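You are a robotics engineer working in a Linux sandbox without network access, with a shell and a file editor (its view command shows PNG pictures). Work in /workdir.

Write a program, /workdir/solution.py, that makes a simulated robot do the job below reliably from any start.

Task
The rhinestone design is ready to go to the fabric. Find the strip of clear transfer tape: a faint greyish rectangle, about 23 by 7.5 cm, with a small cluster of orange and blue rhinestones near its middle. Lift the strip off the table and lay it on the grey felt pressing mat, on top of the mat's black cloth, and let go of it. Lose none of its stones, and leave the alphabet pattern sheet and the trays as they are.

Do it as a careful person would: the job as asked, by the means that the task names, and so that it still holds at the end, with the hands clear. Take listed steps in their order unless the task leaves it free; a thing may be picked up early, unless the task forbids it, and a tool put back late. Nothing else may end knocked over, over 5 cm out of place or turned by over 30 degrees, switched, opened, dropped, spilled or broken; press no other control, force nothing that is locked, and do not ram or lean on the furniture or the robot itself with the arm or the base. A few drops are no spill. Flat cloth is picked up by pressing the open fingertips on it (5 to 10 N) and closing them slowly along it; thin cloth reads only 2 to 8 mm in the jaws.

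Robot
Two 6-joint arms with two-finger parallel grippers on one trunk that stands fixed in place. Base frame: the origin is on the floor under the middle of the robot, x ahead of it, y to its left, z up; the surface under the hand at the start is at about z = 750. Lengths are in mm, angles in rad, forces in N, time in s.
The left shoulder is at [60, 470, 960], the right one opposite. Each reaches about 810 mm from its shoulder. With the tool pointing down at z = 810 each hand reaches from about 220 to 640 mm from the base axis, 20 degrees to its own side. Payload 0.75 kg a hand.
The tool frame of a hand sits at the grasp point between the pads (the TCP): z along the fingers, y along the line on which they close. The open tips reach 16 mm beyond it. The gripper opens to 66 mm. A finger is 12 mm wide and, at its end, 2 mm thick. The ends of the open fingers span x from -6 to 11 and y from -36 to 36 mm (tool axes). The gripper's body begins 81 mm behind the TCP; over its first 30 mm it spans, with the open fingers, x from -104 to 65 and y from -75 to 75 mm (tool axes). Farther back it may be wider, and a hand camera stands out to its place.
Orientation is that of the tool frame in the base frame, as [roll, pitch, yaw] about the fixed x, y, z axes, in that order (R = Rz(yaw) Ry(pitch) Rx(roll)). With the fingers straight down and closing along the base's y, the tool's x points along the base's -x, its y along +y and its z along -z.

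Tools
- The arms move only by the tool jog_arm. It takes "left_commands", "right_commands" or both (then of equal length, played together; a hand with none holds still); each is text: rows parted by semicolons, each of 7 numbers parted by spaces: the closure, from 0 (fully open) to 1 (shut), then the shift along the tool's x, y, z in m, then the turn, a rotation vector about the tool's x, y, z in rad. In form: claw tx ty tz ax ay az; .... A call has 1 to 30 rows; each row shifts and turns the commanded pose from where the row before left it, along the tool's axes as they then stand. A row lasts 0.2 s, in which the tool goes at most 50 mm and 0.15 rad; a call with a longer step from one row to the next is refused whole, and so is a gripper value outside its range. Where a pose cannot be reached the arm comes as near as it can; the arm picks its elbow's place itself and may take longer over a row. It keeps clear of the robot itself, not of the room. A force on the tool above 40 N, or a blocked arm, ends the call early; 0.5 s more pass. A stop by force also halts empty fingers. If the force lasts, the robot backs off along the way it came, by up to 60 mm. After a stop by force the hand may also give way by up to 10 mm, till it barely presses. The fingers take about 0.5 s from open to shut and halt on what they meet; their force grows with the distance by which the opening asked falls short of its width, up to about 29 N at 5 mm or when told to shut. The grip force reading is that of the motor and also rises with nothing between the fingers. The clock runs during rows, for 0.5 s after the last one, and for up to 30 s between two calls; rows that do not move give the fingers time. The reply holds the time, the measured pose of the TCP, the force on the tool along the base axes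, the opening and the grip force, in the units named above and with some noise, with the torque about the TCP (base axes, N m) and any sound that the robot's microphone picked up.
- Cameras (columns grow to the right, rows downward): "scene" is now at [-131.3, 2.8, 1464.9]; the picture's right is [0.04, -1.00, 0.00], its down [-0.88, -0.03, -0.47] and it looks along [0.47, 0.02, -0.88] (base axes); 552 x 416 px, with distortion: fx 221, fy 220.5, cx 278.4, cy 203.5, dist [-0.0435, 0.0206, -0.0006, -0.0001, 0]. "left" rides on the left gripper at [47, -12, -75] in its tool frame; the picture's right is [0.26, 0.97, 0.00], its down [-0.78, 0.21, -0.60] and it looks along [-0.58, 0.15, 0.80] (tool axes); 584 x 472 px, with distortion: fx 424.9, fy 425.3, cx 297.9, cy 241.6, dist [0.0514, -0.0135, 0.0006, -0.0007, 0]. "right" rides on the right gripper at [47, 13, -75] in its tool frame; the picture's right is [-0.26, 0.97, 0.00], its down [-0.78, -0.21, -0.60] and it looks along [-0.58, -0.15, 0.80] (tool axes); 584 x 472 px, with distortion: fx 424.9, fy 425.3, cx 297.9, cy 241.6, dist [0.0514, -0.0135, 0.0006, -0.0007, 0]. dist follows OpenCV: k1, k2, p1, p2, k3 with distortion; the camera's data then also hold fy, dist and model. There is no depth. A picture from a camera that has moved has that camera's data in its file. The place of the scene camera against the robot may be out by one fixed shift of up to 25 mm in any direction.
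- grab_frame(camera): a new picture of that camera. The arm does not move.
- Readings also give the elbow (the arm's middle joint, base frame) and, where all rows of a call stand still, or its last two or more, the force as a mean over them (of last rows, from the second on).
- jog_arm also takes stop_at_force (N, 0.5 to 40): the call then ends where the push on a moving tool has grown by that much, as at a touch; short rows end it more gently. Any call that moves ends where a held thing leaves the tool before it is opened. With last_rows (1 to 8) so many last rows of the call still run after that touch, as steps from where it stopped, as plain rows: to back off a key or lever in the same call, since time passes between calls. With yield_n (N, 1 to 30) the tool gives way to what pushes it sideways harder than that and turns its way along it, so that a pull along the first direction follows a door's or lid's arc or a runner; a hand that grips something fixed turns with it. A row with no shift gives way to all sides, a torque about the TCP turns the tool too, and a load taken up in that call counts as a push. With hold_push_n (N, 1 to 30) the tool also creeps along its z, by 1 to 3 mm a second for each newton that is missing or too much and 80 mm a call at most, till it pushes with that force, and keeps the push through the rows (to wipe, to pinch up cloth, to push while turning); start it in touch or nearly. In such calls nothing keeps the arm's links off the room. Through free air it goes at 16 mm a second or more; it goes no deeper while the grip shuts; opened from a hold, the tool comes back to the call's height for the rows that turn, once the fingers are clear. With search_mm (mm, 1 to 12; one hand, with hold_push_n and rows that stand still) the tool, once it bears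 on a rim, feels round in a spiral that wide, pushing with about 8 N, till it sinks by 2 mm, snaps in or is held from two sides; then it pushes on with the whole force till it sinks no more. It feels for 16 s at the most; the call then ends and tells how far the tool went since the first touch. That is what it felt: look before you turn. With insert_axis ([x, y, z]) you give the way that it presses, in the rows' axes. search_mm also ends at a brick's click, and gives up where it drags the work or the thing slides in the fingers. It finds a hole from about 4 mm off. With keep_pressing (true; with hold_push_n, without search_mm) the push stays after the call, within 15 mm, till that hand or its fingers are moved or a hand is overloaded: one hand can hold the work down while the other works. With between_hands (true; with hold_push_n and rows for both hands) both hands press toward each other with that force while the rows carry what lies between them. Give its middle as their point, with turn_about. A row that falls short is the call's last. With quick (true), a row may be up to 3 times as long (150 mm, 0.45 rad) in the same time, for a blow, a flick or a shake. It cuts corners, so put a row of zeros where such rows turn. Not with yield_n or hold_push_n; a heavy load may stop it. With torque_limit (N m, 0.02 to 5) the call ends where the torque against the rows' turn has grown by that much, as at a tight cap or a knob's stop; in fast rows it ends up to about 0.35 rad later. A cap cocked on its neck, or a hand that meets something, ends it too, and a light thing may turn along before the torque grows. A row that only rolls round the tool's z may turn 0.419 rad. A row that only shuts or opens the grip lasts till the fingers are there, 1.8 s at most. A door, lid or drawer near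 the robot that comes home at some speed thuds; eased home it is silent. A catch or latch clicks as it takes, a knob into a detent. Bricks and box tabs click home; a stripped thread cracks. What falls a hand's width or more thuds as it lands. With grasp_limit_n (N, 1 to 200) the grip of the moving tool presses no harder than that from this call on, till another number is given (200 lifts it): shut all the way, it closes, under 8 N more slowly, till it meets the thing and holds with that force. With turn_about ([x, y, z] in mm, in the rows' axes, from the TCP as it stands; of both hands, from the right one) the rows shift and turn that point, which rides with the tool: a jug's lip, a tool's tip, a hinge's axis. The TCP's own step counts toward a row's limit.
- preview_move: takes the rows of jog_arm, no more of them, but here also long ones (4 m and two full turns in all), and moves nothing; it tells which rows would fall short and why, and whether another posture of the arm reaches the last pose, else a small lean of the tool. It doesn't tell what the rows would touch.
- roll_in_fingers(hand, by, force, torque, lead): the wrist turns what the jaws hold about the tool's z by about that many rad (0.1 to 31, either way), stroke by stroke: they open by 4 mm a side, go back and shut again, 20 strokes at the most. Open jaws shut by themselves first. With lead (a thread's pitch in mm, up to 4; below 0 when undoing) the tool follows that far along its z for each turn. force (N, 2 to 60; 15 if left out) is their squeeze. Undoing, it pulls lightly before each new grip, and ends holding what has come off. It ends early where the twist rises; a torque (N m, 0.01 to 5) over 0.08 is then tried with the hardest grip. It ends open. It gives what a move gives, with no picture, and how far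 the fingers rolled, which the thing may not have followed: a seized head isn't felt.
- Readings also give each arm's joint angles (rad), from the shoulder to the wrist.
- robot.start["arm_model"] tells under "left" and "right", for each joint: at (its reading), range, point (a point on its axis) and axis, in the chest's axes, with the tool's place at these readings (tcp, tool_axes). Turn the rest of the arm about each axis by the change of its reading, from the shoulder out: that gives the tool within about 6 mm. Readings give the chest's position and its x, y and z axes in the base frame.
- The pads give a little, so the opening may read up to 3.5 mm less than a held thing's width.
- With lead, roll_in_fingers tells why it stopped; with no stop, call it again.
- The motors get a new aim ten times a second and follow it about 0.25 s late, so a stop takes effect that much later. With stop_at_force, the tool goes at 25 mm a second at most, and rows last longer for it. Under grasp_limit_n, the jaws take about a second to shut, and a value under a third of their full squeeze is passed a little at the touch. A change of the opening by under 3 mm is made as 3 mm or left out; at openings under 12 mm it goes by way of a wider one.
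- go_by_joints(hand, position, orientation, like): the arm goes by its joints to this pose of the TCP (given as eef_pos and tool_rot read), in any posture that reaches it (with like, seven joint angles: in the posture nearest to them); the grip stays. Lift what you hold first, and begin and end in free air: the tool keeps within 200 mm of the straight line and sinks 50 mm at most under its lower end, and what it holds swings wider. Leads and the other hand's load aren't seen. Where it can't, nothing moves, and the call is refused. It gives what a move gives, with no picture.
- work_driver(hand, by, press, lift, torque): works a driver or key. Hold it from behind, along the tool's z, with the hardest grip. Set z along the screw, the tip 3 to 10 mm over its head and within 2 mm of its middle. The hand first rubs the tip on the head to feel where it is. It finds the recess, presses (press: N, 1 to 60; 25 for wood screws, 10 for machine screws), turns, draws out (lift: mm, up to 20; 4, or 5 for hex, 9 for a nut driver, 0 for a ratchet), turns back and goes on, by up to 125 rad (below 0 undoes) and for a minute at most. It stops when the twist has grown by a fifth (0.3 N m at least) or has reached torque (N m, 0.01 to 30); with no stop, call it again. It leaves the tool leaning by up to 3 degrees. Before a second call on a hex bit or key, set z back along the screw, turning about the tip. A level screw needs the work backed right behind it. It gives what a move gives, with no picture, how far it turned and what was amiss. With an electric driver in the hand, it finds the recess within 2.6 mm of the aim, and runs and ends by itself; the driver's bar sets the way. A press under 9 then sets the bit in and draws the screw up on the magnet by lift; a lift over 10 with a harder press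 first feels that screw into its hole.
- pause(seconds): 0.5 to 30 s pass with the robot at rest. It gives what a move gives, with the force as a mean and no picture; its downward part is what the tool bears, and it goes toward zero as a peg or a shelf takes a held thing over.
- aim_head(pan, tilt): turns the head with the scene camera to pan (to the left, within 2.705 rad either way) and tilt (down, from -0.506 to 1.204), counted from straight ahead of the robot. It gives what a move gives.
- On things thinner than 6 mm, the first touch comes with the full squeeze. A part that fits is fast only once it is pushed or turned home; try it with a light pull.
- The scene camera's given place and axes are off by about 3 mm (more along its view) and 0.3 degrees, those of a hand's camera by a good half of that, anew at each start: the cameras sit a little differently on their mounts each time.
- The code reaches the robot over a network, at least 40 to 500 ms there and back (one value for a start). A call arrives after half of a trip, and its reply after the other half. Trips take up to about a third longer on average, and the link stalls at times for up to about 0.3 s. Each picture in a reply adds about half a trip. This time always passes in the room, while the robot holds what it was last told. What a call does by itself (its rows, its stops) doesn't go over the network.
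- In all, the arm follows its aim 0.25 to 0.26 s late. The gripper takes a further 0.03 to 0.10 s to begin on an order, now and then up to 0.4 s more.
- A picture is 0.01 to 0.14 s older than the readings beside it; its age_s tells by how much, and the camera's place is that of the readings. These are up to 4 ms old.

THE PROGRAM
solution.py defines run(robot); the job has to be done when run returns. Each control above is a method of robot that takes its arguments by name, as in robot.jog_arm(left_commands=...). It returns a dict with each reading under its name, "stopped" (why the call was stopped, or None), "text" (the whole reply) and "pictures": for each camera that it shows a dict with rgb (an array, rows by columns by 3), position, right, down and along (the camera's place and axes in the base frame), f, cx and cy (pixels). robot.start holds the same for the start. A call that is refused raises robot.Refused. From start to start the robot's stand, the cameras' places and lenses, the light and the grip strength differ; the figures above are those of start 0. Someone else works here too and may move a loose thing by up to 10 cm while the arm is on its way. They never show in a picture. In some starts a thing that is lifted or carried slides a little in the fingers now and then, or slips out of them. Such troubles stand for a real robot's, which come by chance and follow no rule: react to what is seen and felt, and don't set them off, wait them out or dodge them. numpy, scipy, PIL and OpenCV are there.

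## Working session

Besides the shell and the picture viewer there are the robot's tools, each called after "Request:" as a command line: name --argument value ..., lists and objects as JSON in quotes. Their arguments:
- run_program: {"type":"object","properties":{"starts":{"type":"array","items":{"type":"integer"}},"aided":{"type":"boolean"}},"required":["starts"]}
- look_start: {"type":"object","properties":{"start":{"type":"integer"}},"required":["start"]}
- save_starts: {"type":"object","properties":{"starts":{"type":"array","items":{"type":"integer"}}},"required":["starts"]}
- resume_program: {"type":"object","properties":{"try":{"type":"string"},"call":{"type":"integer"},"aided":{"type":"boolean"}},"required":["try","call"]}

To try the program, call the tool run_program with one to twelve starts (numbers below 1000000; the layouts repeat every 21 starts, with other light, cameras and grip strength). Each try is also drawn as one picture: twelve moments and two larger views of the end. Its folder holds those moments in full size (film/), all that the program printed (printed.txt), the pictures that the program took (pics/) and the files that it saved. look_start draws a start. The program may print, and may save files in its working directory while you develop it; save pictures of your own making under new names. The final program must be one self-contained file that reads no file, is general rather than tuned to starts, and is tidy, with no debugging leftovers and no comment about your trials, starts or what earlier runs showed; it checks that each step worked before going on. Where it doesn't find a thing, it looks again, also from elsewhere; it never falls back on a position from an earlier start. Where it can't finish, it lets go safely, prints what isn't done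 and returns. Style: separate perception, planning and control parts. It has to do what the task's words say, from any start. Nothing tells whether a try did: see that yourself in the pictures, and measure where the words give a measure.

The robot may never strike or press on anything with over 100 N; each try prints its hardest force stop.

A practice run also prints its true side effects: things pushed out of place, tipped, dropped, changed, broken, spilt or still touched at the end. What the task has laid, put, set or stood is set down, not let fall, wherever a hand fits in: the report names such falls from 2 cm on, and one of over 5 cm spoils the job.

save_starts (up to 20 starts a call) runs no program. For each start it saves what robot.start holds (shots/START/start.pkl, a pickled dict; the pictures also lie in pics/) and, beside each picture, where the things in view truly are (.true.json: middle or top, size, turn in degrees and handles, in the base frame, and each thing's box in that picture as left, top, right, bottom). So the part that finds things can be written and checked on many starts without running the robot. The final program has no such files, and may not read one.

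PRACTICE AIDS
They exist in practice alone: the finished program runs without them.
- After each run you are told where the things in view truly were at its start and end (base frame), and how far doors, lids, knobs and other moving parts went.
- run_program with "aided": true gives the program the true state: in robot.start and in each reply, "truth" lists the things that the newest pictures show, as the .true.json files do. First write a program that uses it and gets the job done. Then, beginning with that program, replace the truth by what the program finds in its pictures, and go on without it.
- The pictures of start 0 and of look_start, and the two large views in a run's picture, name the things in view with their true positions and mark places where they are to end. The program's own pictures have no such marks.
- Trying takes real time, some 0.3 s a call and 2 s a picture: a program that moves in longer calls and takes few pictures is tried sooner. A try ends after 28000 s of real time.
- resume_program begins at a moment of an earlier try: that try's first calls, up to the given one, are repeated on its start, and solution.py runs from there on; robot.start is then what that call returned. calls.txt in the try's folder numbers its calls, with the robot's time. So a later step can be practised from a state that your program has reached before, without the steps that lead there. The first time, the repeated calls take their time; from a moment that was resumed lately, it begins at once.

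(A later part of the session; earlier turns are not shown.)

View /workdir/v.png

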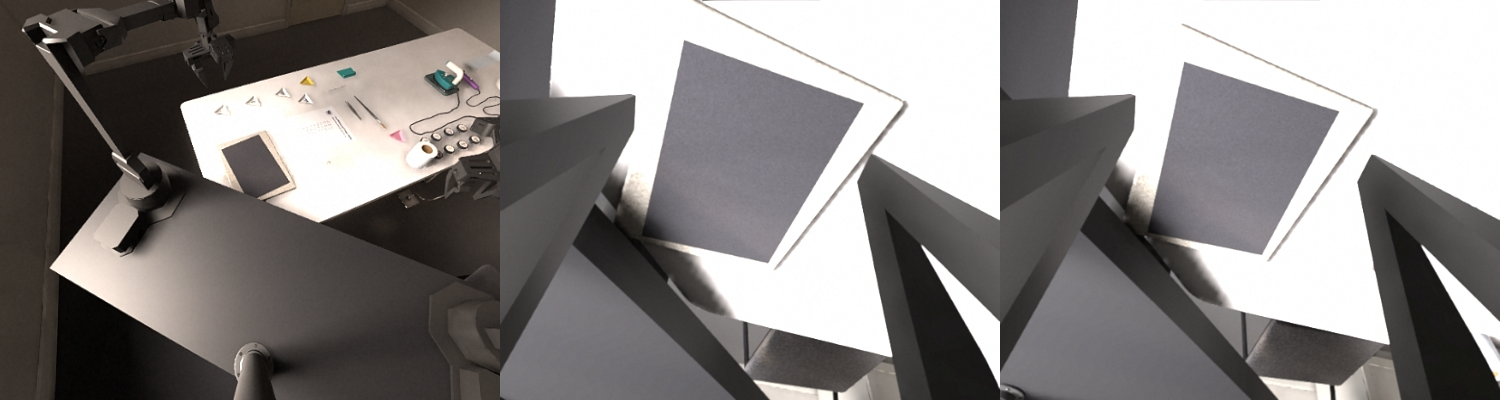

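```bash
cd /workdir && wc -l dev/main.py dev/debug.py && sed -n 1,480p dev/main.py
```

```text
  901 dev/main.py
   53 dev/debug.py
  954 total
"""Lift the strip of transfer tape off the table and lay it on the black cloth of the pressing mat.

The left hand pinches a small fold near one end of the strip, lifts it till it hangs free and
drapes it along the cloth. Lengths are in mm and angles in rad, in the robot's base frame.
"""
import copy
from contextlib import suppress
from dataclasses import dataclass, replace

import cv2
import numpy as np
from scipy import ndimage
from scipy.optimize import least_squares
from scipy.spatial.transform import Rotation

# The things
TABLE_Z = 750.0
CLOTH_Z = TABLE_Z + 12.0
TAPE_SIZE = (227.0, 70.0)
CLOTH_SIZE = (250.0, 170.0)
MAT_BORDER = 35.0           # the felt shows at most this far around the cloth
TAPE_CONTRAST = 0.05        # steps of log brightness at their edges
CLOTH_CONTRAST = 0.5

# The robot
SHOULDER = np.array([60.0, 470.0, 960.0])
CAMERA_PLACE = np.array([47.0, -12.0, -75.0])
CAMERA_AXIS = np.array([-0.58, 0.15, 0.80])
FINGERTIP = np.array([0.0, 0.0, 16.0])
FULL_OPENING = 66.0
UP = np.array([0.0, 0.0, 1.0])

# The work
PINCH_OPENING = 26.0
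PINCH_INSET = 20.0          # from the strip's end
PINCH_FORCE = 8.0
FOLD_GAPS = (0.8, 3.0)      # what the fingers read on a fold of the tape alone
OVERHANG_LIMIT = 12.0
ATTEMPTS = 8


# --------------------------------------------------------------------------------------------
# Geometry
# --------------------------------------------------------------------------------------------

def heading(angle):
    return np.array([np.cos(angle), np.sin(angle), 0.0])


def bearing(vector):
    return float(np.arctan2(vector[1], vector[0]))


def wrap(angle, period=2 * np.pi):
    return (angle + period / 2) % period - period / 2


def span(vector):
    """Length of a vector as seen from above."""
    return float(np.hypot(vector[0], vector[1]))


def turn(vector):
    return Rotation.from_rotvec(vector).as_matrix()


def turn_vector(matrix):
    return Rotation.from_matrix(matrix).as_rotvec()


@dataclass
class Rectangle:
    """A level rectangle; yaw is the direction of its length."""
    centre: np.ndarray
    yaw: float
    length: float
    width: float

    def point(self, along, across=0.0):
        return self.centre + along * heading(self.yaw) + across * heading(self.yaw + np.pi / 2)

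    def local(self, points):
        return (points - self.centre) @ np.column_stack([heading(self.yaw), heading(self.yaw + np.pi / 2)])

    def beyond(self, points):
        """How far the points lie outside; below zero they are within."""
        return (abs(self.local(points)) - [self.length / 2, self.width / 2]).max(axis=-1)

    def corners(self):
        a, b = self.length / 2, self.width / 2
        return np.array([self.point(-a, -b), self.point(a, -b), self.point(a, b), self.point(-a, b)])

    def facing(self, yaw):
        """The same rectangle, with its length pointing the way that is nearer to yaw."""
        return replace(self, yaw=yaw + wrap(self.yaw - yaw, np.pi))


@dataclass
class Pose:
    """A pose of the hand: the fingers point down, close across yaw, lean toward it by tilt and about it by roll."""
    position: np.ndarray
    yaw: float
    tilt: float = 0.0
    roll: float = 0.0

    @property
    def axes(self):
        return turn(self.yaw * UP) @ turn([self.roll, 0, 0]) @ turn([0, -self.tilt, 0]) @ np.diag([-1.0, 1.0, -1.0])

    def shifted(self, offset):
        return replace(self, position=self.position + offset)


# --------------------------------------------------------------------------------------------
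# Perception
# --------------------------------------------------------------------------------------------

def log_brightness(image):
    return cv2.GaussianBlur(np.log(image.astype(np.float32) + 5), (0, 0), 0.8)


class View:
    """A picture with its camera. Skew is the turn of the true camera from the read one, about the pivot."""

    def __init__(self, picture, pivot=None):
        self.rgb = np.asarray(picture["rgb"])
        self.grey = self.rgb.astype(np.float32).mean(axis=2)
        self.shade = log_brightness(self.grey)
        self.washed_out = float((self.rgb.min(axis=2) >= 245).mean())
        self.read_position = self.position = np.array(picture["position"], float)
        axes = np.column_stack([picture[name] for name in ("right", "down", "along")])
        self.read_axes = self.axes = Rotation.from_matrix(axes).as_matrix()
        self.pivot = self.position if pivot is None else np.array(pivot, float)
        self.skew = np.zeros(3)
        self.lens = np.array([[picture["f"], 0, picture["cx"]],
                              [0, picture.get("fy", picture["f"]), picture["cy"]],
                              [0, 0, 1.0]])
        self.dist = np.array(picture.get("dist", np.zeros(5)), float)

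    def skewed(self, skew):
        view = copy.copy(self)
        view.skew = np.array(skew, float)
        view.axes = turn(skew) @ self.read_axes
        view.position = self.pivot + turn(skew) @ (self.read_position - self.pivot)
        return view

    def project(self, points):
        local = (points - self.position) @ self.axes
        depth = np.maximum(local[..., 2], 1e-3)
        x, y = np.clip(local[..., 0] / depth, -2, 2), np.clip(local[..., 1] / depth, -2, 2)
        k1, k2, p1, p2, k3 = self.dist
        r2 = x * x + y * y
        gain = 1 + r2 * (k1 + r2 * (k2 + r2 * k3))
        u = x * gain + 2 * p1 * x * y + p2 * (r2 + 2 * x * x)
        v = y * gain + 2 * p2 * x * y + p1 * (r2 + 2 * y * y)
        pixels = np.stack([u, v], -1) * np.diag(self.lens)[:2] + self.lens[:2, 2]
        pixels[local[..., 2] < 5] = -10
        return pixels

    def rays(self, pixels):
        flat = cv2.undistortPoints(np.asarray(pixels, float).reshape(-1, 1, 2), self.lens, self.dist)[:, 0]
        return np.column_stack([flat, np.ones(len(flat))])

    def on_plane(self, pixels, z):
        rays = self.rays(pixels) @ self.axes.T
        return self.position + rays * (z - self.position[2]) / rays[:, 2:]

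    def mask(self, shape, margin):
        """The pixels that show a level rectangle and a margin around it."""
        pixels = np.indices(self.grey.shape)[::-1].reshape(2, -1).T
        return shape.beyond(self.on_plane(pixels, shape.centre[2])).reshape(self.grey.shape) < margin

    def plan(self, image, origin, yaw, along, across):
        """The image as it lies on a level plane, NaN where unseen: rows follow along, columns across."""
        grid = origin + along[:, None, None] * heading(yaw) + across[None, :, None] * heading(yaw + np.pi / 2)
        pixels = self.project(grid).astype(np.float32)
        return cv2.remap(image, pixels[..., 0], pixels[..., 1], cv2.INTER_LINEAR, borderValue=np.nan)


@dataclass
class Fit:
    """A rectangle in a picture, the camera's skew that goes with it, and the seen share of each edge."""
    shape: Rectangle
    skew: np.ndarray
    support: np.ndarray

    @property
    def clear(self):
        return self.support.sum() > 2.2


@dataclass
class Strip:
    """The tape, pointing away from the end at which it is taken, and its cluster of stones."""
    shape: Rectangle
    stones: np.ndarray

    @property
    def free_part(self):
        """The part that stays flat when the strip is pinched."""
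        return replace(self.shape, centre=self.shape.point(self.shape.length / 4), length=self.shape.length / 2.5)

    def placed(self, stones, yaw):
        """The same strip with its stones at another place."""
        turned = replace(self.shape, centre=stones, yaw=yaw)
        return Strip(replace(turned, centre=turned.point(*-self.shape.local(self.stones))), stones)


def steps(plan, width, limit=np.inf):
    """Brightness step along the rows, less the slope of soft shadows; clipped, lest strong edges outvote faint ones."""
    kernel = np.r_[-np.ones(width), 0, np.ones(width)] / width
    step = ndimage.correlate1d(plan, kernel, axis=1, mode="constant", cval=np.nan)
    seen = np.isfinite(step)
    step = np.where(seen, step, 0)
    slope, weight = (ndimage.uniform_filter1d(part, 8 * width + 1, axis=1, mode="constant")
                     for part in (np.clip(step, -2 * limit, 2 * limit), seen.astype(np.float32)))
    return np.clip(step - slope / np.maximum(weight, 0.1), -limit, limit) * seen, seen


def trace_edge(view, shade, a, b, reach, contrast):
    """Pixels on the straight edge near a-b that is brighter on its right, and the share of it that is seen."""
    length, yaw = span(b - a), bearing(b - a)
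    grain = 0.75 * np.clip(np.linalg.norm((a + b) / 2 - view.position) / view.lens[0, 0], 0.4, 2.0)
    along = np.arange(3, length - 3, grain)
    margin = 20
    across = np.arange(-reach - margin * grain, reach + margin * grain, grain)
    plan = view.plan(shade, a, yaw, along, -across)
    (step, seen), (sharp, _) = steps(plan, 4, 1.5 * contrast), steps(plan, 3)
    pieces = np.array_split(np.arange(len(along)), max(4, int(length / 14)))
    profiles = np.array([step[piece].mean(axis=0) for piece in pieces]) / contrast
    places = np.array([along[piece].mean() for piece in pieces])

    ends, share = np.arange(margin, len(across) - margin), places / length
    lines = np.rint(ends[:, None, None] * (1 - share) + ends[None, :, None] * share).astype(int)
    scores = profiles[np.arange(len(pieces)), lines].sum(axis=2)
    line = lines[np.unravel_index(scores.argmax(), scores.shape)]

    points = []
    for piece, profile, place, column in zip(pieces, profiles, places, line):
        if profile[column] < 0.25 or seen[piece, column - 3:column + 4].mean(axis=0).min() < 0.9:
            continue
        ridge = ndimage.gaussian_filter1d(sharp[piece].mean(axis=0), 1.0)
        column += ridge[column - 2:column + 3].argmax() - 2
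        before, peak, after = ridge[column - 1:column + 2]
        if peak > max(before, after):
            offset = across[column] + grain * (before - after) / (2 * (before - 2 * peak + after))
            points.append(a + place * heading(yaw) - offset * heading(yaw + np.pi / 2))
    if len(points) < 2:
        return np.zeros((0, 2)), 0.0
    return view.project(np.array(points)), len(points) / len(pieces)


def fit_rectangle(view, shade, guess, size, contrast, reaches, skew_doubt, yaw_doubt=0.3):
    """Fit a dark level rectangle, and the camera's skew with it, to the edges near a guess."""
    expected = np.r_[view.skew, guess.centre[:2], guess.yaw, size]
    doubt = np.r_[skew_doubt, 40, 40, yaw_doubt, 0.04 * np.array(size)]
    state = np.r_[expected[:6], guess.length, guess.width]

    def unpack(x):
        return Rectangle(np.array([x[3], x[4], guess.centre[2]]), *x[5:]), view.skewed(x[:3])

    def residuals(x, rays, sides):
        shape, camera = unpack(x)
        corners = shape.corners() - camera.position
        normals = np.cross(corners, np.roll(corners, -1, axis=0)) @ camera.axes
        normals /= np.linalg.norm(normals[:, :2], axis=1, keepdims=True)
        error = view.lens[0, 0] * (rays * normals[sides]).sum(axis=1) / 0.3
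        return np.r_[error / (1 + (error / 2) ** 2) ** 0.3, (x - expected) / doubt]

    for reach in reaches:
        shape, camera = unpack(state)
        corners = shape.corners()
        edges, support = zip(*(trace_edge(camera, shade, a, b, reach, contrast)
                               for a, b in zip(corners, np.roll(corners, -1, axis=0))))
        if np.count_nonzero(support) < 2:
            return None
        sides = np.repeat(np.arange(4), [len(edge) for edge in edges])
        state = least_squares(residuals, state, x_scale=doubt, args=(view.rays(np.vstack(edges)), sides)).x
        if np.abs(state[6:] / size - 1).max() > 0.18:
            return None
    return Fit(unpack(state)[0], state[:3], np.array(support))


def cloth_outline(view, grain=4.0):
    """The dark rectangle of the cloth's size with a bright border that matches best, or None."""
    xs, ys = np.arange(0, 1000, grain), np.arange(-500, 800, grain)
    plan = view.plan(view.grey, CLOTH_Z * UP, 0.0, xs, ys)
    limit = 0.4 * np.percentile(view.grey, 95)
    dark, bright = (plan < limit).astype(np.float32), (plan >= limit).astype(np.float32)
    x, y = np.meshgrid(*[np.arange(-180, 181, grain)] * 2, indexing="ij")

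    def share(image, mask):
        return cv2.filter2D(image, -1, (mask / mask.sum()).astype(np.float32), borderType=cv2.BORDER_CONSTANT)

    outline, best = None, 0.6
    for yaw in np.radians(np.arange(0, 180, 4)):
        beyond = np.maximum(abs(x * np.cos(yaw) + y * np.sin(yaw)) - CLOTH_SIZE[0] / 2,
                            abs(y * np.cos(yaw) - x * np.sin(yaw)) - CLOTH_SIZE[1] / 2)
        inside, border = beyond < -2, (beyond > 2) & (beyond < 16)
        match = share(bright, border) + 0.3 * share(dark, inside) - 4 * share(bright, inside)
        i, j = np.unravel_index(match.argmax(), match.shape)
        if match[i, j] > best:
            outline, best = Rectangle(np.array([xs[i], ys[j], CLOTH_Z]), yaw, *CLOTH_SIZE), match[i, j]
    return outline


def find_cloth(view, skew_doubt, known_yaw=None):
    """The black cloth, or None. Its direction, where known, fixes the camera's skew about the vertical."""
    guess = cloth_outline(view)
    if guess is None:
        return None
    yaw_doubt = 0.3
    if known_yaw is not None:
        guess = guess.facing(known_yaw)
        if abs(guess.yaw - known_yaw) > 0.2:
            return None
        guess, yaw_doubt = replace(guess, yaw=known_yaw), 0.004
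    fit = fit_rectangle(view, view.shade, guess, CLOTH_SIZE, CLOTH_CONTRAST, (22, 8), [skew_doubt] * 3, yaw_doubt)
    return fit if fit and fit.support.min() > 0.25 and fit.support.sum() > 2.4 else None


def table_shade(view):
    """Log brightness of the bright surfaces in the colour that washes out last; NaN on and near dark ones."""
    smooth = cv2.GaussianBlur(view.grey, (0, 0), 1.5)
    dark = (smooth < 0.5 * np.percentile(smooth, 80)).astype(np.uint8)
    kernel = np.ones((11, 11), np.uint8)
    dark = cv2.dilate(cv2.morphologyEx(dark, cv2.MORPH_OPEN, kernel), kernel)
    return np.where(dark > 0, np.nan, log_brightness(view.rgb.min(axis=2))).astype(np.float32)


def dark_marks(plan, grain):
    """How much darker each point is than its surroundings; shadows and other wide patches do not count."""
    seen = np.isfinite(plan)
    plan = np.where(seen, plan, -9).astype(np.float32)
    size = 2 * int(10 / grain) + 1
    marks = cv2.morphologyEx(plan, cv2.MORPH_BLACKHAT, cv2.getStructuringElement(cv2.MORPH_ELLIPSE, (size, size)))
    weight = cv2.GaussianBlur(seen.astype(np.float32), (0, 0), 4 / grain)
    marks = cv2.GaussianBlur(marks * seen, (0, 0), 4 / grain) / np.maximum(weight, 1e-3)
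    return np.where(weight > 0.8, marks, np.nan)


def lone_spots(view, shade, z, grain=1.5):
    """Small dark spots that stand alone on a level plane, as the stones do; the darkest first."""
    xs, ys = np.arange(100, 900, grain), np.arange(-500, 600, grain)
    marks = dark_marks(view.plan(shade, z * UP, 0.0, xs, ys), grain)
    depth = np.nan_to_num(marks)
    ring = np.array([np.rint(22 / grain * heading(a)[:2]) for a in np.linspace(0, 2 * np.pi, 48, False)], int)
    spots = []
    for peak in np.argwhere((depth > 0.06) & (depth == ndimage.maximum_filter(depth, 15))):
        around = marks[tuple(np.clip(peak + ring, 0, np.array(marks.shape) - 1).T)]
        around = around[np.isfinite(around)]
        if len(around) >= 20:
            standing = marks[tuple(peak)] - around.max()
            if standing > max(0.05, around.max() - np.median(around)):
                spots.append((standing, np.array([xs[peak[0]], ys[peak[1]], z])))
    return [spot for _, spot in sorted(spots, key=lambda entry: -entry[0])]


def is_plain(view, shade, shape, stones, grain=1.5):
    """Whether the inside of the rectangle is seen, and bare but for the stones."""
    along = np.arange(-shape.length / 2, shape.length / 2, grain)
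    across = np.arange(-shape.width / 2, shape.width / 2, grain)
    marks = dark_marks(view.plan(shade, shape.centre, shape.yaw, along, across), grain)
    a, b = shape.local(stones)
    marks = marks[np.isfinite(marks) & (np.hypot(along[:, None] - a, across[None, :] - b) > 22)]
    return marks.size > 0.4 * along.size * across.size and np.percentile(marks, 95) - np.median(marks) < 0.035


def edge_profile(view, shade, origin, yaw, along, across):
    """How much the brightness rises at each offset across a band, in steps of the tape's edge."""
    return steps(view.plan(shade, origin, yaw, along, across), 3, TAPE_CONTRAST)[0].mean(axis=0) / TAPE_CONTRAST


def pair_score(falling, rising):
    return np.minimum(falling, rising) + 0.2 * (falling + rising)


def strip_outline(view, shade, spot, grain=1.25):
    """The faint rectangle of the tape's size that surrounds a spot, or None."""
    def pairs_apart(offsets, size, slack, margin):
        low, high = offsets[:, None], offsets[None, :]
        return (abs((high - low) / size - 1) < slack) & (low < -margin) & (high > margin), high - low

    across, yaws = np.arange(-80, 80, grain), np.radians(np.arange(-4, 184, 1.5))
    sides = np.array([edge_profile(view, shade, spot, yaw, np.arange(-85, 85, 2 * grain), across) for yaw in yaws])
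    falling = ndimage.maximum_filter1d(-sides, 3, axis=0)[:, :, None]
    rising = ndimage.maximum_filter1d(sides, 3, axis=0)[:, None, :]
    allowed, widths = pairs_apart(across, TAPE_SIZE[1], 0.2, 4)
    scores = allowed * pair_score(falling, rising) * (1 - 10 * (widths / TAPE_SIZE[1] - 1) ** 2)
    k, i, j = np.unravel_index(scores.argmax(), scores.shape)
    if scores[k, i, j] < 0.25:
        return None
    near = slice(max(k - 1, 0), k + 2)
    yaw = (yaws[near][sides[near, i].argmin()] + yaws[near][sides[near, j].argmax()]) / 2
    width = across[j] - across[i]
    middle = spot + (across[i] + across[j]) / 2 * heading(yaw + np.pi / 2)

    along = np.arange(-190, 190, grain)
    ends = edge_profile(view, shade, middle, yaw - np.pi / 2, np.arange(5 - width / 2, width / 2 - 5, grain), along)
    allowed, lengths = pairs_apart(along, TAPE_SIZE[0], 0.25, 50)
    misshapen = abs(lengths / width - TAPE_SIZE[0] / TAPE_SIZE[1])
    scores = np.where(allowed, ends[None, :] - ends[:, None] - 0.25 * misshapen, -np.inf)
    i, j = np.unravel_index(scores.argmax(), scores.shape)
    return Rectangle(middle + (along[i] + along[j]) / 2 * heading(yaw), yaw, lengths[i, j], width)


def find_strip(view, tilt_doubt):
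    """The likeliest strip with stones on the table and its fit, or (None, None)."""
    shade = table_shade(view)
    found = []
    for spot in lone_spots(view, shade, TABLE_Z)[:8]:
        guess = strip_outline(view, shade, spot)
        fit = guess and fit_rectangle(view, shade, guess, TAPE_SIZE, TAPE_CONTRAST, (9, 4),
                                      [tilt_doubt, tilt_doubt, 0.001])
        if fit and fit.support.sum() > 1.2:
            camera = view.skewed(fit.skew)
            stones = camera.on_plane(view.project(spot[None]), TABLE_Z)[0]
            if is_plain(camera, shade, fit.shape, stones):
                found.append((Strip(fit.shape.facing(bearing(fit.shape.centre - SHOULDER)), stones), fit))
    return max(found, key=lambda entry: entry[1].support.sum(), default=(None, None))


def follow_strip(view, shade, spot, known, grain=1.25):
    """A known strip with its stones at the spot, turned the way in which its long edges show, or None.

    Where no edges show, a spot near the known place is taken for the stones of the unturned strip.
    """
    along, across = np.arange(-60, 90, 2 * grain), np.arange(-75, 75, grain)
    yaws = np.radians(np.arange(0, 360, 1.5))
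    sides = np.array([edge_profile(view, shade, spot, yaw, along, across) for yaw in yaws])
    falling, rising = (ndimage.maximum_filter1d(sign * sides, 3, axis=1) for sign in (-1, 1))
    gap = round(known.shape.width / grain)
    in_place = abs((across[:-gap] + across[gap:]) / 2 + known.shape.local(known.stones)[1]) < 6
    scores = pair_score(falling[:, :-gap], rising[:, gap:])[:, in_place].max(axis=1)
    if scores.max() > 0.42:
        return known.placed(spot, yaws[scores.argmax()])
    return known.placed(spot, known.shape.yaw) if span(spot - known.stones) < 30 else None


def shade_beside_mat(view, cloth):
    return np.where(view.mask(cloth, MAT_BORDER), np.nan, table_shade(view))


def strip_on_table(view, known, cloth):
    """A known strip whose stones lie on the table, or None. Its other half may be creased or lie on the mat."""
    shade = shade_beside_mat(view, cloth)
    for spot in lone_spots(view, shade, TABLE_Z)[:6]:
        strip = follow_strip(view, shade, spot, known)
        if strip and is_plain(view, shade, strip.free_part, spot):
            return strip
    return None


def strip_on_cloth(view, known, cloth):
    """A known strip whose stones, told by their orange, lie on the cloth, or None."""
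    colours, on_cloth = log_brightness(view.rgb), view.mask(cloth, -3.5)
    spots = lone_spots(view, np.where(on_cloth, colours[..., 2] - colours[..., 0], np.nan), CLOTH_Z)
    return follow_strip(view, np.where(on_cloth, view.shade, table_shade(view)), spots[0], known) if spots else None


def strip_from_close(view, known, cloth, tilt_doubt):
    """The strip and the camera's skew as they show from close by, or (None, None) when it is no longer there."""
    shade = shade_beside_mat(view, cloth)
    stones = next((spot for spot in lone_spots(view, shade, TABLE_Z) if span(spot - known.stones) < 16), None)
    if stones is None:
        return None, None
    strip = known.placed(stones, known.shape.yaw)
    fit = fit_rectangle(view, shade, strip.shape, TAPE_SIZE, TAPE_CONTRAST, (9, 4, 3), [tilt_doubt, tilt_doubt, 0.001])
    if fit is None or np.sort(fit.support)[1] < 0.5:
        return strip, view.skew
    return Strip(fit.shape, view.skewed(fit.skew).on_plane(view.project(stones[None]), TABLE_Z)[0]), fit.skew


# --------------------------------------------------------------------------------------------
# Planning
# --------------------------------------------------------------------------------------------

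PARKED = Pose(np.array([300.0, -330.0, 1000.0]), 0.3)
ASIDE = Pose(np.array([330.0, 600.0, 1050.0]), 0.4)
```

```bash
cd /workdir && sed -n 480,1100p dev/main.py; cat dev/debug.py
```

```text
# The hand's way from the hanging strip to the flat one: (ahead of, above) its last place, in free lengths of strip.
DRAPE = [(0.92, 1.1), (0.86, 0.92), (0.72, 0.74), (0.5, 0.56), (0.27, 0.32), (0.12, 0.13), (0.04, 0.03), (0.01, 0.01)]


def viewing_pose(target, yaw, distance):
    """A pose from which the hand's camera looks at the target, leaning where the arm would be stretched."""
    for tilt in np.arange(0, 0.45, 0.1):
        pose = Pose(target, yaw, tilt)
        pose = pose.shifted(-pose.axes @ (CAMERA_PLACE + distance * CAMERA_AXIS))
        if span(pose.position - SHOULDER) < 560:
            break
    return pose


def strip_viewing_pose(shape):
    """Looks along the strip, so that all of it shows between the open fingers."""
    return viewing_pose(shape.centre, shape.yaw, 330)


def search_poses():
    """Views that together cover the table within the hand's reach."""
    below_shoulder = np.array([*SHOULDER[:2], TABLE_Z])
    for reach, bearings in ((680, range(-60, 1, 15)), (480, range(0, -61, -20))):
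        for yaw in np.radians(bearings):
            yield viewing_pose(below_shoulder + reach * heading(yaw), yaw, 400)


def surface_z(point, cloth):
    return CLOTH_Z if cloth.beyond(point) < MAT_BORDER else TABLE_Z


def pinch_pose(shape, cloth, tilt, roll):
    """The pose with the fingertips on the strip's end, closing across it."""
    tips = shape.point(PINCH_INSET - shape.length / 2)
    tips[2] = surface_z(tips, cloth)
    pose = Pose(tips, shape.yaw, tilt, roll)
    return pose.shifted(-pose.axes @ FINGERTIP)


def hover_pose(pinch):
    """Back along the fingers from the pinch, where the camera sees the whole strip."""
    return pinch.shifted(-55 * pinch.axes[:, 2] - 12 * heading(pinch.yaw))


def roll_correction(before, after):
    """A strip that slid sideways instead of folding was pressed by one finger only: raise that one."""
    end = PINCH_INSET - before.length / 2
    slide = before.local(after.facing(before.yaw).point(end))[1]
    return -0.016 * np.sign(slide) if 5 < abs(slide) < PINCH_OPENING else 0.0


@dataclass
class Hold:
    """The strip as it lay, the hand as it stood when it took hold, and its height over what it pressed on."""
    strip: Strip
    pose: Pose
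    height: float

    @property
    def free_length(self):
        return self.strip.shape.length / 2 - self.strip.shape.local(self.pose.position)[0]

    def laid(self, centre, yaw):
        """The strip, lying flat with its middle at the centre."""
        shape = replace(self.strip.shape, centre=centre, yaw=yaw)
        return Strip(shape, shape.point(*self.strip.shape.local(self.strip.stones)))

    def drape(self, goal):
        """Poses that set the hanging end down at the goal's far end and lay the rest back from there."""
        shape = self.strip.shape
        last = Pose(goal.point(*shape.local(self.pose.position)) + self.height * UP,
                    self.pose.yaw + goal.yaw - shape.yaw, self.pose.tilt)
        return [last.shifted(self.free_length * (ahead * heading(goal.yaw) + above * UP)) for ahead, above in DRAPE]


# --------------------------------------------------------------------------------------------
# Control
# --------------------------------------------------------------------------------------------

class Unfinished(Exception):
    """The job cannot be carried on."""


class Slipped(Exception):
    """The strip has left the fingers."""


class Hand:
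    """One arm and its gripper. Moves start from the measured pose, since the soft joints trail their command."""

    def __init__(self, robot, side):
        self.robot, self.side, self.reading = robot, side, robot.start
        self.shoulder = SHOULDER if side == "left" else SHOULDER * [1, -1, 1]
        self.closure = 0.0
        self.laden = False
        self.joint_errors = np.zeros(4)

    def radial(self, position):
        return bearing(position - self.shoulder)

    def wrist_axes(self):
        """The axes of the last four joints, as columns."""
        model = self.robot.start["arm_model"][self.side]
        rotation, axes = np.eye(3), []
        for axis, rest, angle in zip(model["axis"], model["at"], self.reading[f"{self.side}_joint angles"]):
            axes.append(rotation @ axis)
            rotation = rotation @ turn(np.multiply(axis, angle - rest))
        return np.array(axes[-4:]).T

    def skew_at(self, position):
        """The turn of the true hand from the read one, which comes of errors in the joints' readings."""
        return turn((self.radial(position) - self.radial(self.position)) * UP) @ self.wrist_axes() @ self.joint_errors

    def learn_skew(self, skew):
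        axes = self.wrist_axes()
        self.joint_errors += axes.T @ np.linalg.solve(axes @ axes.T + 0.005 * np.eye(3), skew - axes @ self.joint_errors)

    @property
    def position(self):
        return np.array(self.reading[f"{self.side}_eef_pos"], float)

    @property
    def read_axes(self):
        return Rotation.from_euler("xyz", self.reading[f"{self.side}_tool_rot"]).as_matrix()

    @property
    def axes(self):
        return turn(self.skew_at(self.position)) @ self.read_axes

    @property
    def pose(self):
        yaw = bearing(self.axes[:, 1]) - np.pi / 2
        return Pose(self.position, yaw, np.arcsin(self.axes[:, 2] @ heading(yaw)), np.arcsin(self.axes[2, 1]))

    @property
    def gap(self):
        return self.reading[f"{self.side}_finger_gap"]

    def look(self, tries=1):
        """A picture; since the exposure wavers, the best of several where the table is washed out."""
        views = []
        for _ in range(tries):
            views.append(View(self.robot.grab_frame(camera=self.side)["pictures"][self.side], self.position))
            if views[-1].washed_out < 0.04:
                break
        return min(views, key=lambda view: view.washed_out).skewed(self.skew_at(self.position))

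    def rows_to(self, goal, step):
        """Rows along a straight line, turning the way round that keeps the wrist clear of its stops."""
        def wound(pose):
            return self.radial(pose.position) + wrap(pose.yaw - self.radial(pose.position))

        start, end = self.read_axes, turn(-self.skew_at(goal.position)) @ goal.axes
        shift, spin = goal.position - self.position, wound(goal) - wound(self.pose)
        lean = turn_vector((turn(spin * UP) @ start).T @ end)
        count = int(np.ceil(max(np.linalg.norm(shift) / step, (abs(spin) + np.linalg.norm(lean)) / 0.12, 1)))
        path = [turn(share * spin * UP) @ start @ turn(share * lean) for share in np.linspace(0, 1, count + 1)]
        return [[self.closure, *(a.T @ shift / count / 1000), *turn_vector(a.T @ b)] for a, b in zip(path, path[1:])]

    def commands(self, rows):
        return {f"{self.side}_commands": "; ".join(" ".join(f"{value:.5f}" for value in row) for row in rows)}

    def jog(self, rows, **options):
        for first in range(0, len(rows), 30):
            self.reading = self.robot.jog_arm(**self.commands(rows[first:first + 30]), **options)
            if self.laden and self.gap < FOLD_GAPS[0]:
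                self.laden = False
                raise Slipped
            if self.reading["stopped"]:
                return

    def move(self, goal, step=35.0):
        self.jog(self.rows_to(goal, step))

    def settle(self, goal, step=35.0, within=25.0):
        """Move, and make up for what the arm falls short; tells whether it got there."""
        for _ in range(3):
            self.move(goal, step)
            if np.linalg.norm(goal.position - self.position) < within:
                return True
            step = min(step, 20.0)
        return False

    def rise(self, z):
        """Go straight up till the hand is at least this high."""
        start = self.pose
        for _ in range(3):
            if self.position[2] < z:
                self.move(start.shifted((z + 20 - start.position[2]) * UP), 22.0)

    def can_reach(self, goal):
        rows = self.rows_to(goal, 49.0)[:30]
        return f"{self.side} hand would fall short" not in self.robot.preview_move(**self.commands(rows))

    def press(self, push, roll):
        """Press the fingertips straight down, and trim the hand's roll so that both bear alike."""
        still = [self.closure, 0, 0, 0, 0, 0, 0]
        options = {"hold_push_n": push, "insert_axis": [float(value) for value in self.axes.T @ -UP]}
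        self.jog([still] * 10, **options)
        for _ in range(3):
            error = roll - self.pose.roll
            if abs(error) > 0.004:
                self.jog([[*still[:4], *(self.axes.T @ heading(self.pose.yaw) * error)], still], **options)

    def set_fingers(self, openings):
        """Go through the openings, one a row, where the hand stands."""
        self.closure = closure_for(openings[-1])
        self.jog([[closure_for(opening), 0, 0, 0, 0, 0, 0] for opening in openings])


def closure_for(opening):
    return 1 - opening / FULL_OPENING


# --------------------------------------------------------------------------------------------
# The job
# --------------------------------------------------------------------------------------------

class Job:
    def __init__(self, robot):
        self.robot = robot
        self.hand = Hand(robot, "left")
        self.head_offset = np.zeros(3)      # from what the head sees to what the hand sees
        self.roll = 0.0
        self.cloth = None
        self.strip = None                   # as last seen, or as it ought to lie
        self.hold = None

    def run(self):
        places = self.glance()
        self.park_other_hand()
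        self.locate_cloth()
        self.locate_strip(places)
        for _ in range(ATTEMPTS):
            before = self.strip.shape
            touched = self.set_fingers_on_strip()
            taken = touched and self.pinch()
            if taken:
                self.transfer()
            self.let_go()
            if self.hold and self.inspect_cloth():
                if self.cloth.beyond(self.strip.shape.corners()).max() < OVERHANG_LIMIT:
                    return
            else:
                self.locate_strip([self.strip.shape, before])
            if touched and not taken:
                self.roll += roll_correction(before, self.strip.shape)
        raise Unfinished("it could not be taken up and laid within the cloth")

    # Looking

    def glance(self):
        """Where the hands' first pictures show the strip."""
        start, places = self.robot.start, []
        for side in ("left", "right"):
            strip, fit = find_strip(View(start["pictures"][side], start[f"{side}_eef_pos"]), 0.05)
            if strip:
                places.insert(0, strip.shape)
                self.strip = strip if fit.clear else self.strip
        return places

    def cloth_from_head(self):
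        """The cloth, pointing toward the robot, or None."""
        fit = find_cloth(View(self.robot.grab_frame(camera="scene")["pictures"]["scene"]), 0.004)
        return fit and replace(fit.shape.facing(bearing(-fit.shape.centre)), centre=fit.shape.centre + self.head_offset)

    def spot_cloth(self):
        """Where the head does not see the cloth at once, the hand goes aside and the head looks round."""
        cloth = self.cloth_from_head()
        if cloth is None:
            self.hand.settle(ASIDE, within=50)
        for pan in (0.3, 0.8, -0.3):
            if cloth is None:
                self.robot.aim_head(pan=pan, tilt=1.0)
                cloth = self.cloth_from_head()
        if cloth is None:
            raise Unfinished("the black cloth was not found")
        return cloth

    def locate_cloth(self):
        """Measure the cloth with the hand's camera, and that camera's skew by it; gives the view."""
        self.hand.closure = 0.0
        for distance in (400, 450, 360):
            rough = self.spot_cloth()
            self.hand.settle(viewing_pose(rough.centre, rough.yaw, distance))
            rough = self.cloth_from_head() or rough
            view = self.hand.look()
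            fit = find_cloth(view, 0.05, rough.yaw)
            if fit:
                self.hand.learn_skew(fit.skew)
                self.head_offset += fit.shape.centre - rough.centre
                self.cloth = fit.shape
                return view.skewed(fit.skew)
        raise Unfinished("the black cloth could not be seen from the hand")

    def recognise(self, view):
        """The strip in a view of the table, or None, and whether it is beyond doubt."""
        strip, fit = (None, None) if self.hold else find_strip(view, 0.004)
        if strip and fit.clear:
            return strip, True
        followed = self.strip and strip_on_table(view, self.strip, self.cloth)
        return followed or strip, bool(followed)

    def locate_strip(self, places):
        """Look at the likely places, then all over the table, till the strip is seen well along its length."""
        self.hand.closure = 0.0
        for pose in [*map(strip_viewing_pose, places), *search_poses()]:
            for _ in range(3):
                self.hand.settle(pose)
                strip, sure = self.recognise(self.hand.look(tries=10))
                if strip is None:
                    break
                better = strip_viewing_pose(strip.shape)
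                if sure:
                    self.strip = strip
                    if span(better.position - pose.position) < 45:
                        return
                pose = better
        raise Unfinished("it was not found on the table")

    def inspect_cloth(self):
        """Tells whether the strip's stones are seen on the cloth, and notes how it lies."""
        view = self.locate_cloth()
        strip = strip_on_cloth(view, self.strip, self.cloth)
        self.strip = strip or self.strip
        return strip is not None

    # Handling

    def park_other_hand(self):
        other = Hand(self.robot, "right")
        other.settle(PARKED, within=50)
        self.hand.reading = other.reading

    def plan_pinch(self):
        """The most upright pinch that the arm reaches with room to press."""
        for tilt in np.arange(0.2, 0.75, 0.1):
            pose = pinch_pose(self.strip.shape, self.cloth, tilt, self.roll)
            if self.hand.can_reach(pose.shifted(-30 * UP)):
                return pose
        raise Unfinished("it lies out of reach")

    def set_fingers_on_strip(self):
        """Press the open fingertips on the strip's end; tells whether the strip was still there."""
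        hand, pose = self.hand, self.plan_pinch()
        hand.move(hover_pose(pose).shifted(40 * UP), 25)
        if not hand.settle(hover_pose(pose), 15):
            return False
        if surface_z(self.strip.stones, self.cloth) == TABLE_Z:
            flat = self.hold is None and self.roll == 0
            strip, skew = strip_from_close(hand.look(tries=6), self.strip, self.cloth, 0.01 if flat else 0.001)
            if strip is None:
                return False
            hand.learn_skew(skew)
            self.strip, pose = strip, pinch_pose(strip.shape, self.cloth, pose.tilt, self.roll)
        hand.closure = closure_for(PINCH_OPENING)
        hand.move(pose.shifted(25 * UP), 8)
        hand.move(pose.shifted(12 * UP), 5)
        hand.press(PINCH_FORCE, self.roll)
        return True

    def pinch(self):
        """Close the pressing fingers slowly; tells whether they hold a fold of the tape and nothing else."""
        hand = self.hand
        hand.set_fingers(np.linspace(PINCH_OPENING, 0, 7)[1:])
        hand.laden = FOLD_GAPS[0] < hand.gap < FOLD_GAPS[1]
        if hand.laden:
            self.hold = Hold(self.strip, hand.pose, hand.position[2] - surface_z(hand.position, self.cloth))
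        return hand.laden

    def transfer(self):
        """Lift the strip till it hangs free and drape it on the cloth; notes where it ought to lie then."""
        hand, hold = self.hand, self.hold
        try:
            for height in (30, hold.free_length):
                hand.rise(hold.pose.position[2] + height)
            self.carry_to_cloth()
            self.drape(self.cloth)
            self.strip = hold.laid(self.cloth.centre, self.cloth.yaw)
        except Slipped:
            if hand.position[2] > hold.pose.position[2] + hold.free_length / 2:
                self.strip = hold.laid(np.array([*hand.position[:2], TABLE_Z]), hand.pose.yaw)

    def carry_to_cloth(self):
        """Bring the hanging strip over the cloth, and follow the cloth if it has been moved."""
        for _ in range(3):
            self.hand.settle(self.hold.drape(self.cloth)[0], 25)
            seen = self.cloth_from_head()
            if seen is None or np.abs(seen.facing(self.cloth.yaw).corners() - self.cloth.corners()).max() < 6:
                return
            self.cloth = seen

    def drape(self, goal):
        for pose in self.hold.drape(goal)[1:]:
            self.hand.move(pose, 12)

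    def let_go(self):
        """Open the fingers if anything is between them, and lift them clear."""
        self.hand.laden = False
        if FOLD_GAPS[0] < self.hand.gap < PINCH_OPENING / 2:
            self.hand.set_fingers([10, 20, 30, 30])
        self.hand.rise(CLOTH_Z + 100)

    def give_up(self):
        """Lay the strip back where it lay if it is still held, and clear the hand."""
        with suppress(Slipped, self.robot.Refused):
            if self.hand.laden:
                self.hand.settle(self.hold.drape(self.hold.strip.shape)[0], 25)
                self.drape(self.hold.strip.shape)
        with suppress(self.robot.Refused):
            self.let_go()


def run(robot):
    job = Job(robot)
    try:
        job.run()
        print("The strip lies on the black cloth.")
    except (Unfinished, robot.Refused) as reason:
        job.give_up()
        print(f"Not done: the strip of tape is not laid on the black cloth ({reason}).")


# ---- debugging wrapper (not part of the solution) ----
import os as _os, pickle as _pickle, sys as _sys
np.set_printoptions(precision=1, suppress=True, linewidth=220)
START = int(_os.getcwd().split('start')[-1].split('_')[0]) if 'start' in _os.getcwd() else -1
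def dbg(*a): print(*a, file=open('dbg.txt', 'a'))
class _Spy:
    def __init__(s, r): s._r = r; s.start = r.start; s.Refused = r.Refused; s.log = []; s.last = r.start; s.n = 0
    def __getattr__(s, name):
        def call(**kw):
            l = getattr(s._r, name)(**kw); s.n += 1
            f = _sys._getframe(1); who = []
            while f:
                if isinstance(f.f_locals.get('self'), Job): who.append(f.f_code.co_name)
                f = f.f_back
            tag = f"{s.n} {name[:4]} {who[0] if who else ''}"
            if 'left_eef_pos' in l and name != 'preview_move':
                s.last = l; k = 'left'
                dbg(f"[{tag}] t={l['time']} p={np.array(l[k+'_eef_pos'])} rot={l[k+'_tool_rot']} F={np.array(l[k+'_wrist_force'])} gap={l[k+'_finger_gap']} gf={l[k+'_gripper_force']} stop={l['stopped']}")
                for key in l:
                    if 'sound' in key or 'heard' in key: dbg('   SOUND', key, l[key])
            else: dbg(f"[{tag}]", kw.get('camera', ''), [k for k in l if 'short' in k])
            if name == 'grab_frame':
                s.log.append((tag, l, {k: v for k, v in s.last.items() if k != 'pictures'}))
            for t in l.get('truth', []) or []:
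                if t['name'] == 'transfer tape' and name == 'jog_arm':
                    dbg('      tape c', np.array(t['centre']), 'top', t['top_z'], 'open', t['lies_open'], 'corners', str(np.array(t['own_corners']).round().astype(int).tolist()))
            return l
        return call
def _fmt(r):
    if isinstance(r, tuple): return ' | '.join(_fmt(x) for x in r)
    if isinstance(r, Rectangle): return 'c %s yaw %.1f size %.0f %.0f' % (r.centre, np.degrees(r.yaw), r.length, r.width)
    if isinstance(r, Fit): return _fmt(r.shape) + ' skew %s sup %s' % (np.degrees(r.skew), r.support)
    if isinstance(r, Strip): return _fmt(r.shape) + ' stones %s' % r.stones
    if isinstance(r, np.ndarray): return 'skew %s' % np.degrees(r)
    return str(r)
def _spy_on(name):
    inner = globals()[name]
    def outer(*a, **k):
        r = inner(*a, **k); dbg('   *', name, _fmt(r)); return r
    globals()[name] = outer
for _n in ('find_cloth', 'find_strip', 'strip_on_table', 'strip_on_cloth', 'strip_from_close', 'roll_correction'): _spy_on(_n)
_pinch = Job.pinch
def _spy_pinch(self):
    roll = np.degrees(self.hand.pose.roll); r = _pinch(self)
    dbg(f'   * PINCH roll {roll:.2f} want {np.degrees(self.roll):.2f} gap {self.hand.gap} gf {self.hand.reading["left_gripper_force"]} ok {r}'); return r
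Job.pinch = _spy_pinch
_run = run
def run(robot):
    spy = _Spy(robot)
    try: _run(spy)
    finally: _pickle.dump(spy.log, open('log.pkl', 'wb'))
```

```bash
cd /workdir && ls runs | tail -15; ls runs/018_start317 runs/018_start317/pics; cat runs/018_start317/dbg.txt | head -50; cat dev/show.py; cat dev/inject.py
```

```text
015_start201
016_start201
017_start201
018_start101
018_start103
018_start107
018_start111
018_start204
018_start206
018_start312
018_start313
018_start314
018_start315
018_start316
018_start317
runs/018_start317:
calls.txt
dbg.txt
film
film.png
log.pkl
pics
printed.txt
solution.py

runs/018_start317/pics:
000_left.json
000_left.png
000_right.json
000_right.png
000_scene.json
000_scene.png
002_scene.json
002_scene.png
004_scene.json
004_scene.png
005_left.json
005_left.png
006_scene.json
006_scene.png
008_scene.json
008_scene.png
009_left.json
009_left.png
010_scene.json
010_scene.png
012_scene.json
012_scene.png
013_left.json
013_left.png
   * find_strip None | None
   * find_strip c [442.4 -44.9 750. ] yaw -50.1 size 228 69 stones [469.2 -40.7 750. ] | c [442.4 -44.9 750. ] yaw 129.9 size 228 69 skew [-2.1 -2.   0. ] sup [0.7 0.  0.9 1. ]
[1 jog_ park_other_hand] t=3.6 p=[ 355.3  219.7 1023.5] rot=[3.135, -0.009, 3.14] F=[-1.8  0.8 -0.1] gap=66.0 gf=0.1 stop=None
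      tape c [445. -38. 750.] top 750.0 open 1.0 corners [[547, -96, 750], [392, 68, 750], [342, 21, 750], [497, -143, 750]]
[2 grab cloth_from_head] scene []
   * find_cloth c [338.5 227.5 762. ] yaw 50.2 size 253 172 skew [-0.  0.  0.] sup [1.  1.  0.9 0.8]
[3 jog_ locate_cloth] t=8.6 p=[ 417.7  399.8 1005.5] rot=[-3.14, 0.01, 0.88] F=[-8.4  0.9 -4.2] gap=66.0 gf=0.0 stop=None
      tape c [445. -38. 750.] top 750.0 open 1.0 corners [[547, -96, 750], [392, 68, 750], [342, 21, 750], [497, -143, 750]]
[4 grab cloth_from_head] scene []
   * find_cloth c [338.4 227.5 762. ] yaw 50.2 size 253 172 skew [-0.  0.  0.] sup [1.  1.  0.9 0.8]
[5 grab locate_cloth] left []
   * find_cloth None
[6 grab cloth_from_head] scene []
   * find_cloth c [338.4 227.5 762. ] yaw 50.2 size 253 172 skew [-0.  0.  0.] sup [1.  1.  0.9 0.8]
[7 jog_ locate_cloth] t=11.4 p=[ 431.5  425.7 1048.9] rot=[3.127, -0.004, 0.876] F=[-13.9   0.5  -7. ] gap=66.0 gf=0.0 stop=None
      tape c [445. -38. 750.] top 750.0 open 1.0 corners [[547, -96, 750], [392, 68, 750], [342, 21, 750], [497, -143, 750]]
[8 grab cloth_from_head] scene []
   * find_cloth c [338.3 227.5 762. ] yaw 50.2 size 253 172 skew [-0.  0.  0.] sup [1.  1.  0.9 0.8]
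[9 grab locate_cloth] left []
   * find_cloth None
[10 grab cloth_from_head] scene []
   * find_cloth c [338.4 227.5 762. ] yaw 50.2 size 253 172 skew [-0.  0.  0.] sup [1.  1.  0.9 0.8]
[11 jog_ locate_cloth] t=14.3 p=[412.3 383.  979.1] rot=[3.141, -0.003, 0.871] F=[1.6 0.4 4.5] gap=66.0 gf=0.1 stop=None
      tape c [445. -38. 750.] top 750.0 open 1.0 corners [[547, -96, 750], [392, 68, 750], [342, 21, 750], [497, -143, 750]]
[12 grab cloth_from_head] scene []
   * find_cloth c [338.4 227.5 762. ] yaw 50.2 size 253 172 skew [-0.  0.  0.] sup [1.  1.  0.9 0.8]
[13 grab locate_cloth] left []
   * find_cloth None
import pickle,sys
exec(open('dev/main.py').read())
np.set_printoptions(precision=1,suppress=True,linewidth=200)
ims=[]
for a in sys.argv[1:]:
    d,ns=a.split(':'); log=pickle.load(open(f'runs/{d}/log.pkl','rb'))
    for n in ns.split(','):
        tag,rep,last=[x for x in log if x[0].split()[0]==n][0]
        cam=list(rep['pictures'])[0]; v=View(rep['pictures'][cam])
        s=cv2.GaussianBlur(v.shade,(0,0),1.0); hp=s-cv2.GaussianBlur(s,(0,0),8)
        im=np.clip(v.rgb[...,::-1]*0.6+30+np.clip(hp,-.04,.04)[...,None]*1200,0,255).astype(np.uint8)
        im=cv2.resize(im,(584,472)); cv2.putText(im,d[-3:]+' '+tag,(5,20),0,0.6,(0,255,255),2); ims.append(im)
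cols=min(len(ims),3 if len(ims)<=6 else 4)
while len(ims)%cols: ims.append(np.zeros_like(ims[0]))
im=np.vstack([np.hstack(ims[i:i+cols]) for i in range(0,len(ims),cols)]); f=min(1,1500/im.shape[1])
cv2.imwrite('v.png',cv2.resize(im,None,fx=f,fy=f,interpolation=cv2.INTER_AREA))
_mode = START % 100
_state = {'done': False, 'n': 0}
def _drop(h):
    _state['done'] = True; dbg('   INJECT drop at', h.position)
    h.jog([[0.85, 0, 0, 0, 0, 0, 0]] * 4 + [[1, 0, 0, 0, 0, 0, 0]])
_move = Hand.move
def _inj_move(self, goal, step=35.0):
    if self.holding and not _state['done']:
        _state['n'] += 1; n = _state['n']; f = _sys._getframe(1); who = []
        while f: who.append(f.f_code.co_name); f = f.f_back
        def part(k):
            p = self.pose; _move(self, Pose(p.position + k * (goal.position - p.position), p.yaw + k * wrap(goal.yaw - p.yaw), goal.tilt), step); _drop(self)
        if 'lift' in who and goal.position[2] > 900:
            if _mode == 0: _drop(self); return False
            if _mode == 1: part(0.5); return False
        if 'lay' in who:
            _state['lay'] = k = _state.get('lay', 0) + 1
            if _mode == 2: _drop(self); return False
            if _mode == 3: part(0.35); return False
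            if _mode == 4: part(0.7); return False
            if _mode >= 5 and 'settle' not in who:
                _state['d'] = k = _state.get('d', 0) + 1
                if k == {5: 1, 6: 3, 7: 4, 8: 5}[_mode]: _drop(self); return False
    return _move(self, goal, step)
Hand.move = _inj_move
_loc = Job.locate_strip
def _one_look(self, hints):
    if _state['done']:
        self.hand.closure = 0
        self.hand.settle(strip_viewing_pose(hints[0].shape)); self.hand.look(6)
        self.hand.settle(viewing_pose(hints[0].shape.point(-120), hints[0].shape.yaw, 400)); self.hand.look(6)
        raise StopIteration
    return _loc(self, hints)
Job.locate_strip = _one_look
_r2 = _run
def _run(robot):
    try: _r2(robot)
    except StopIteration: pass
```

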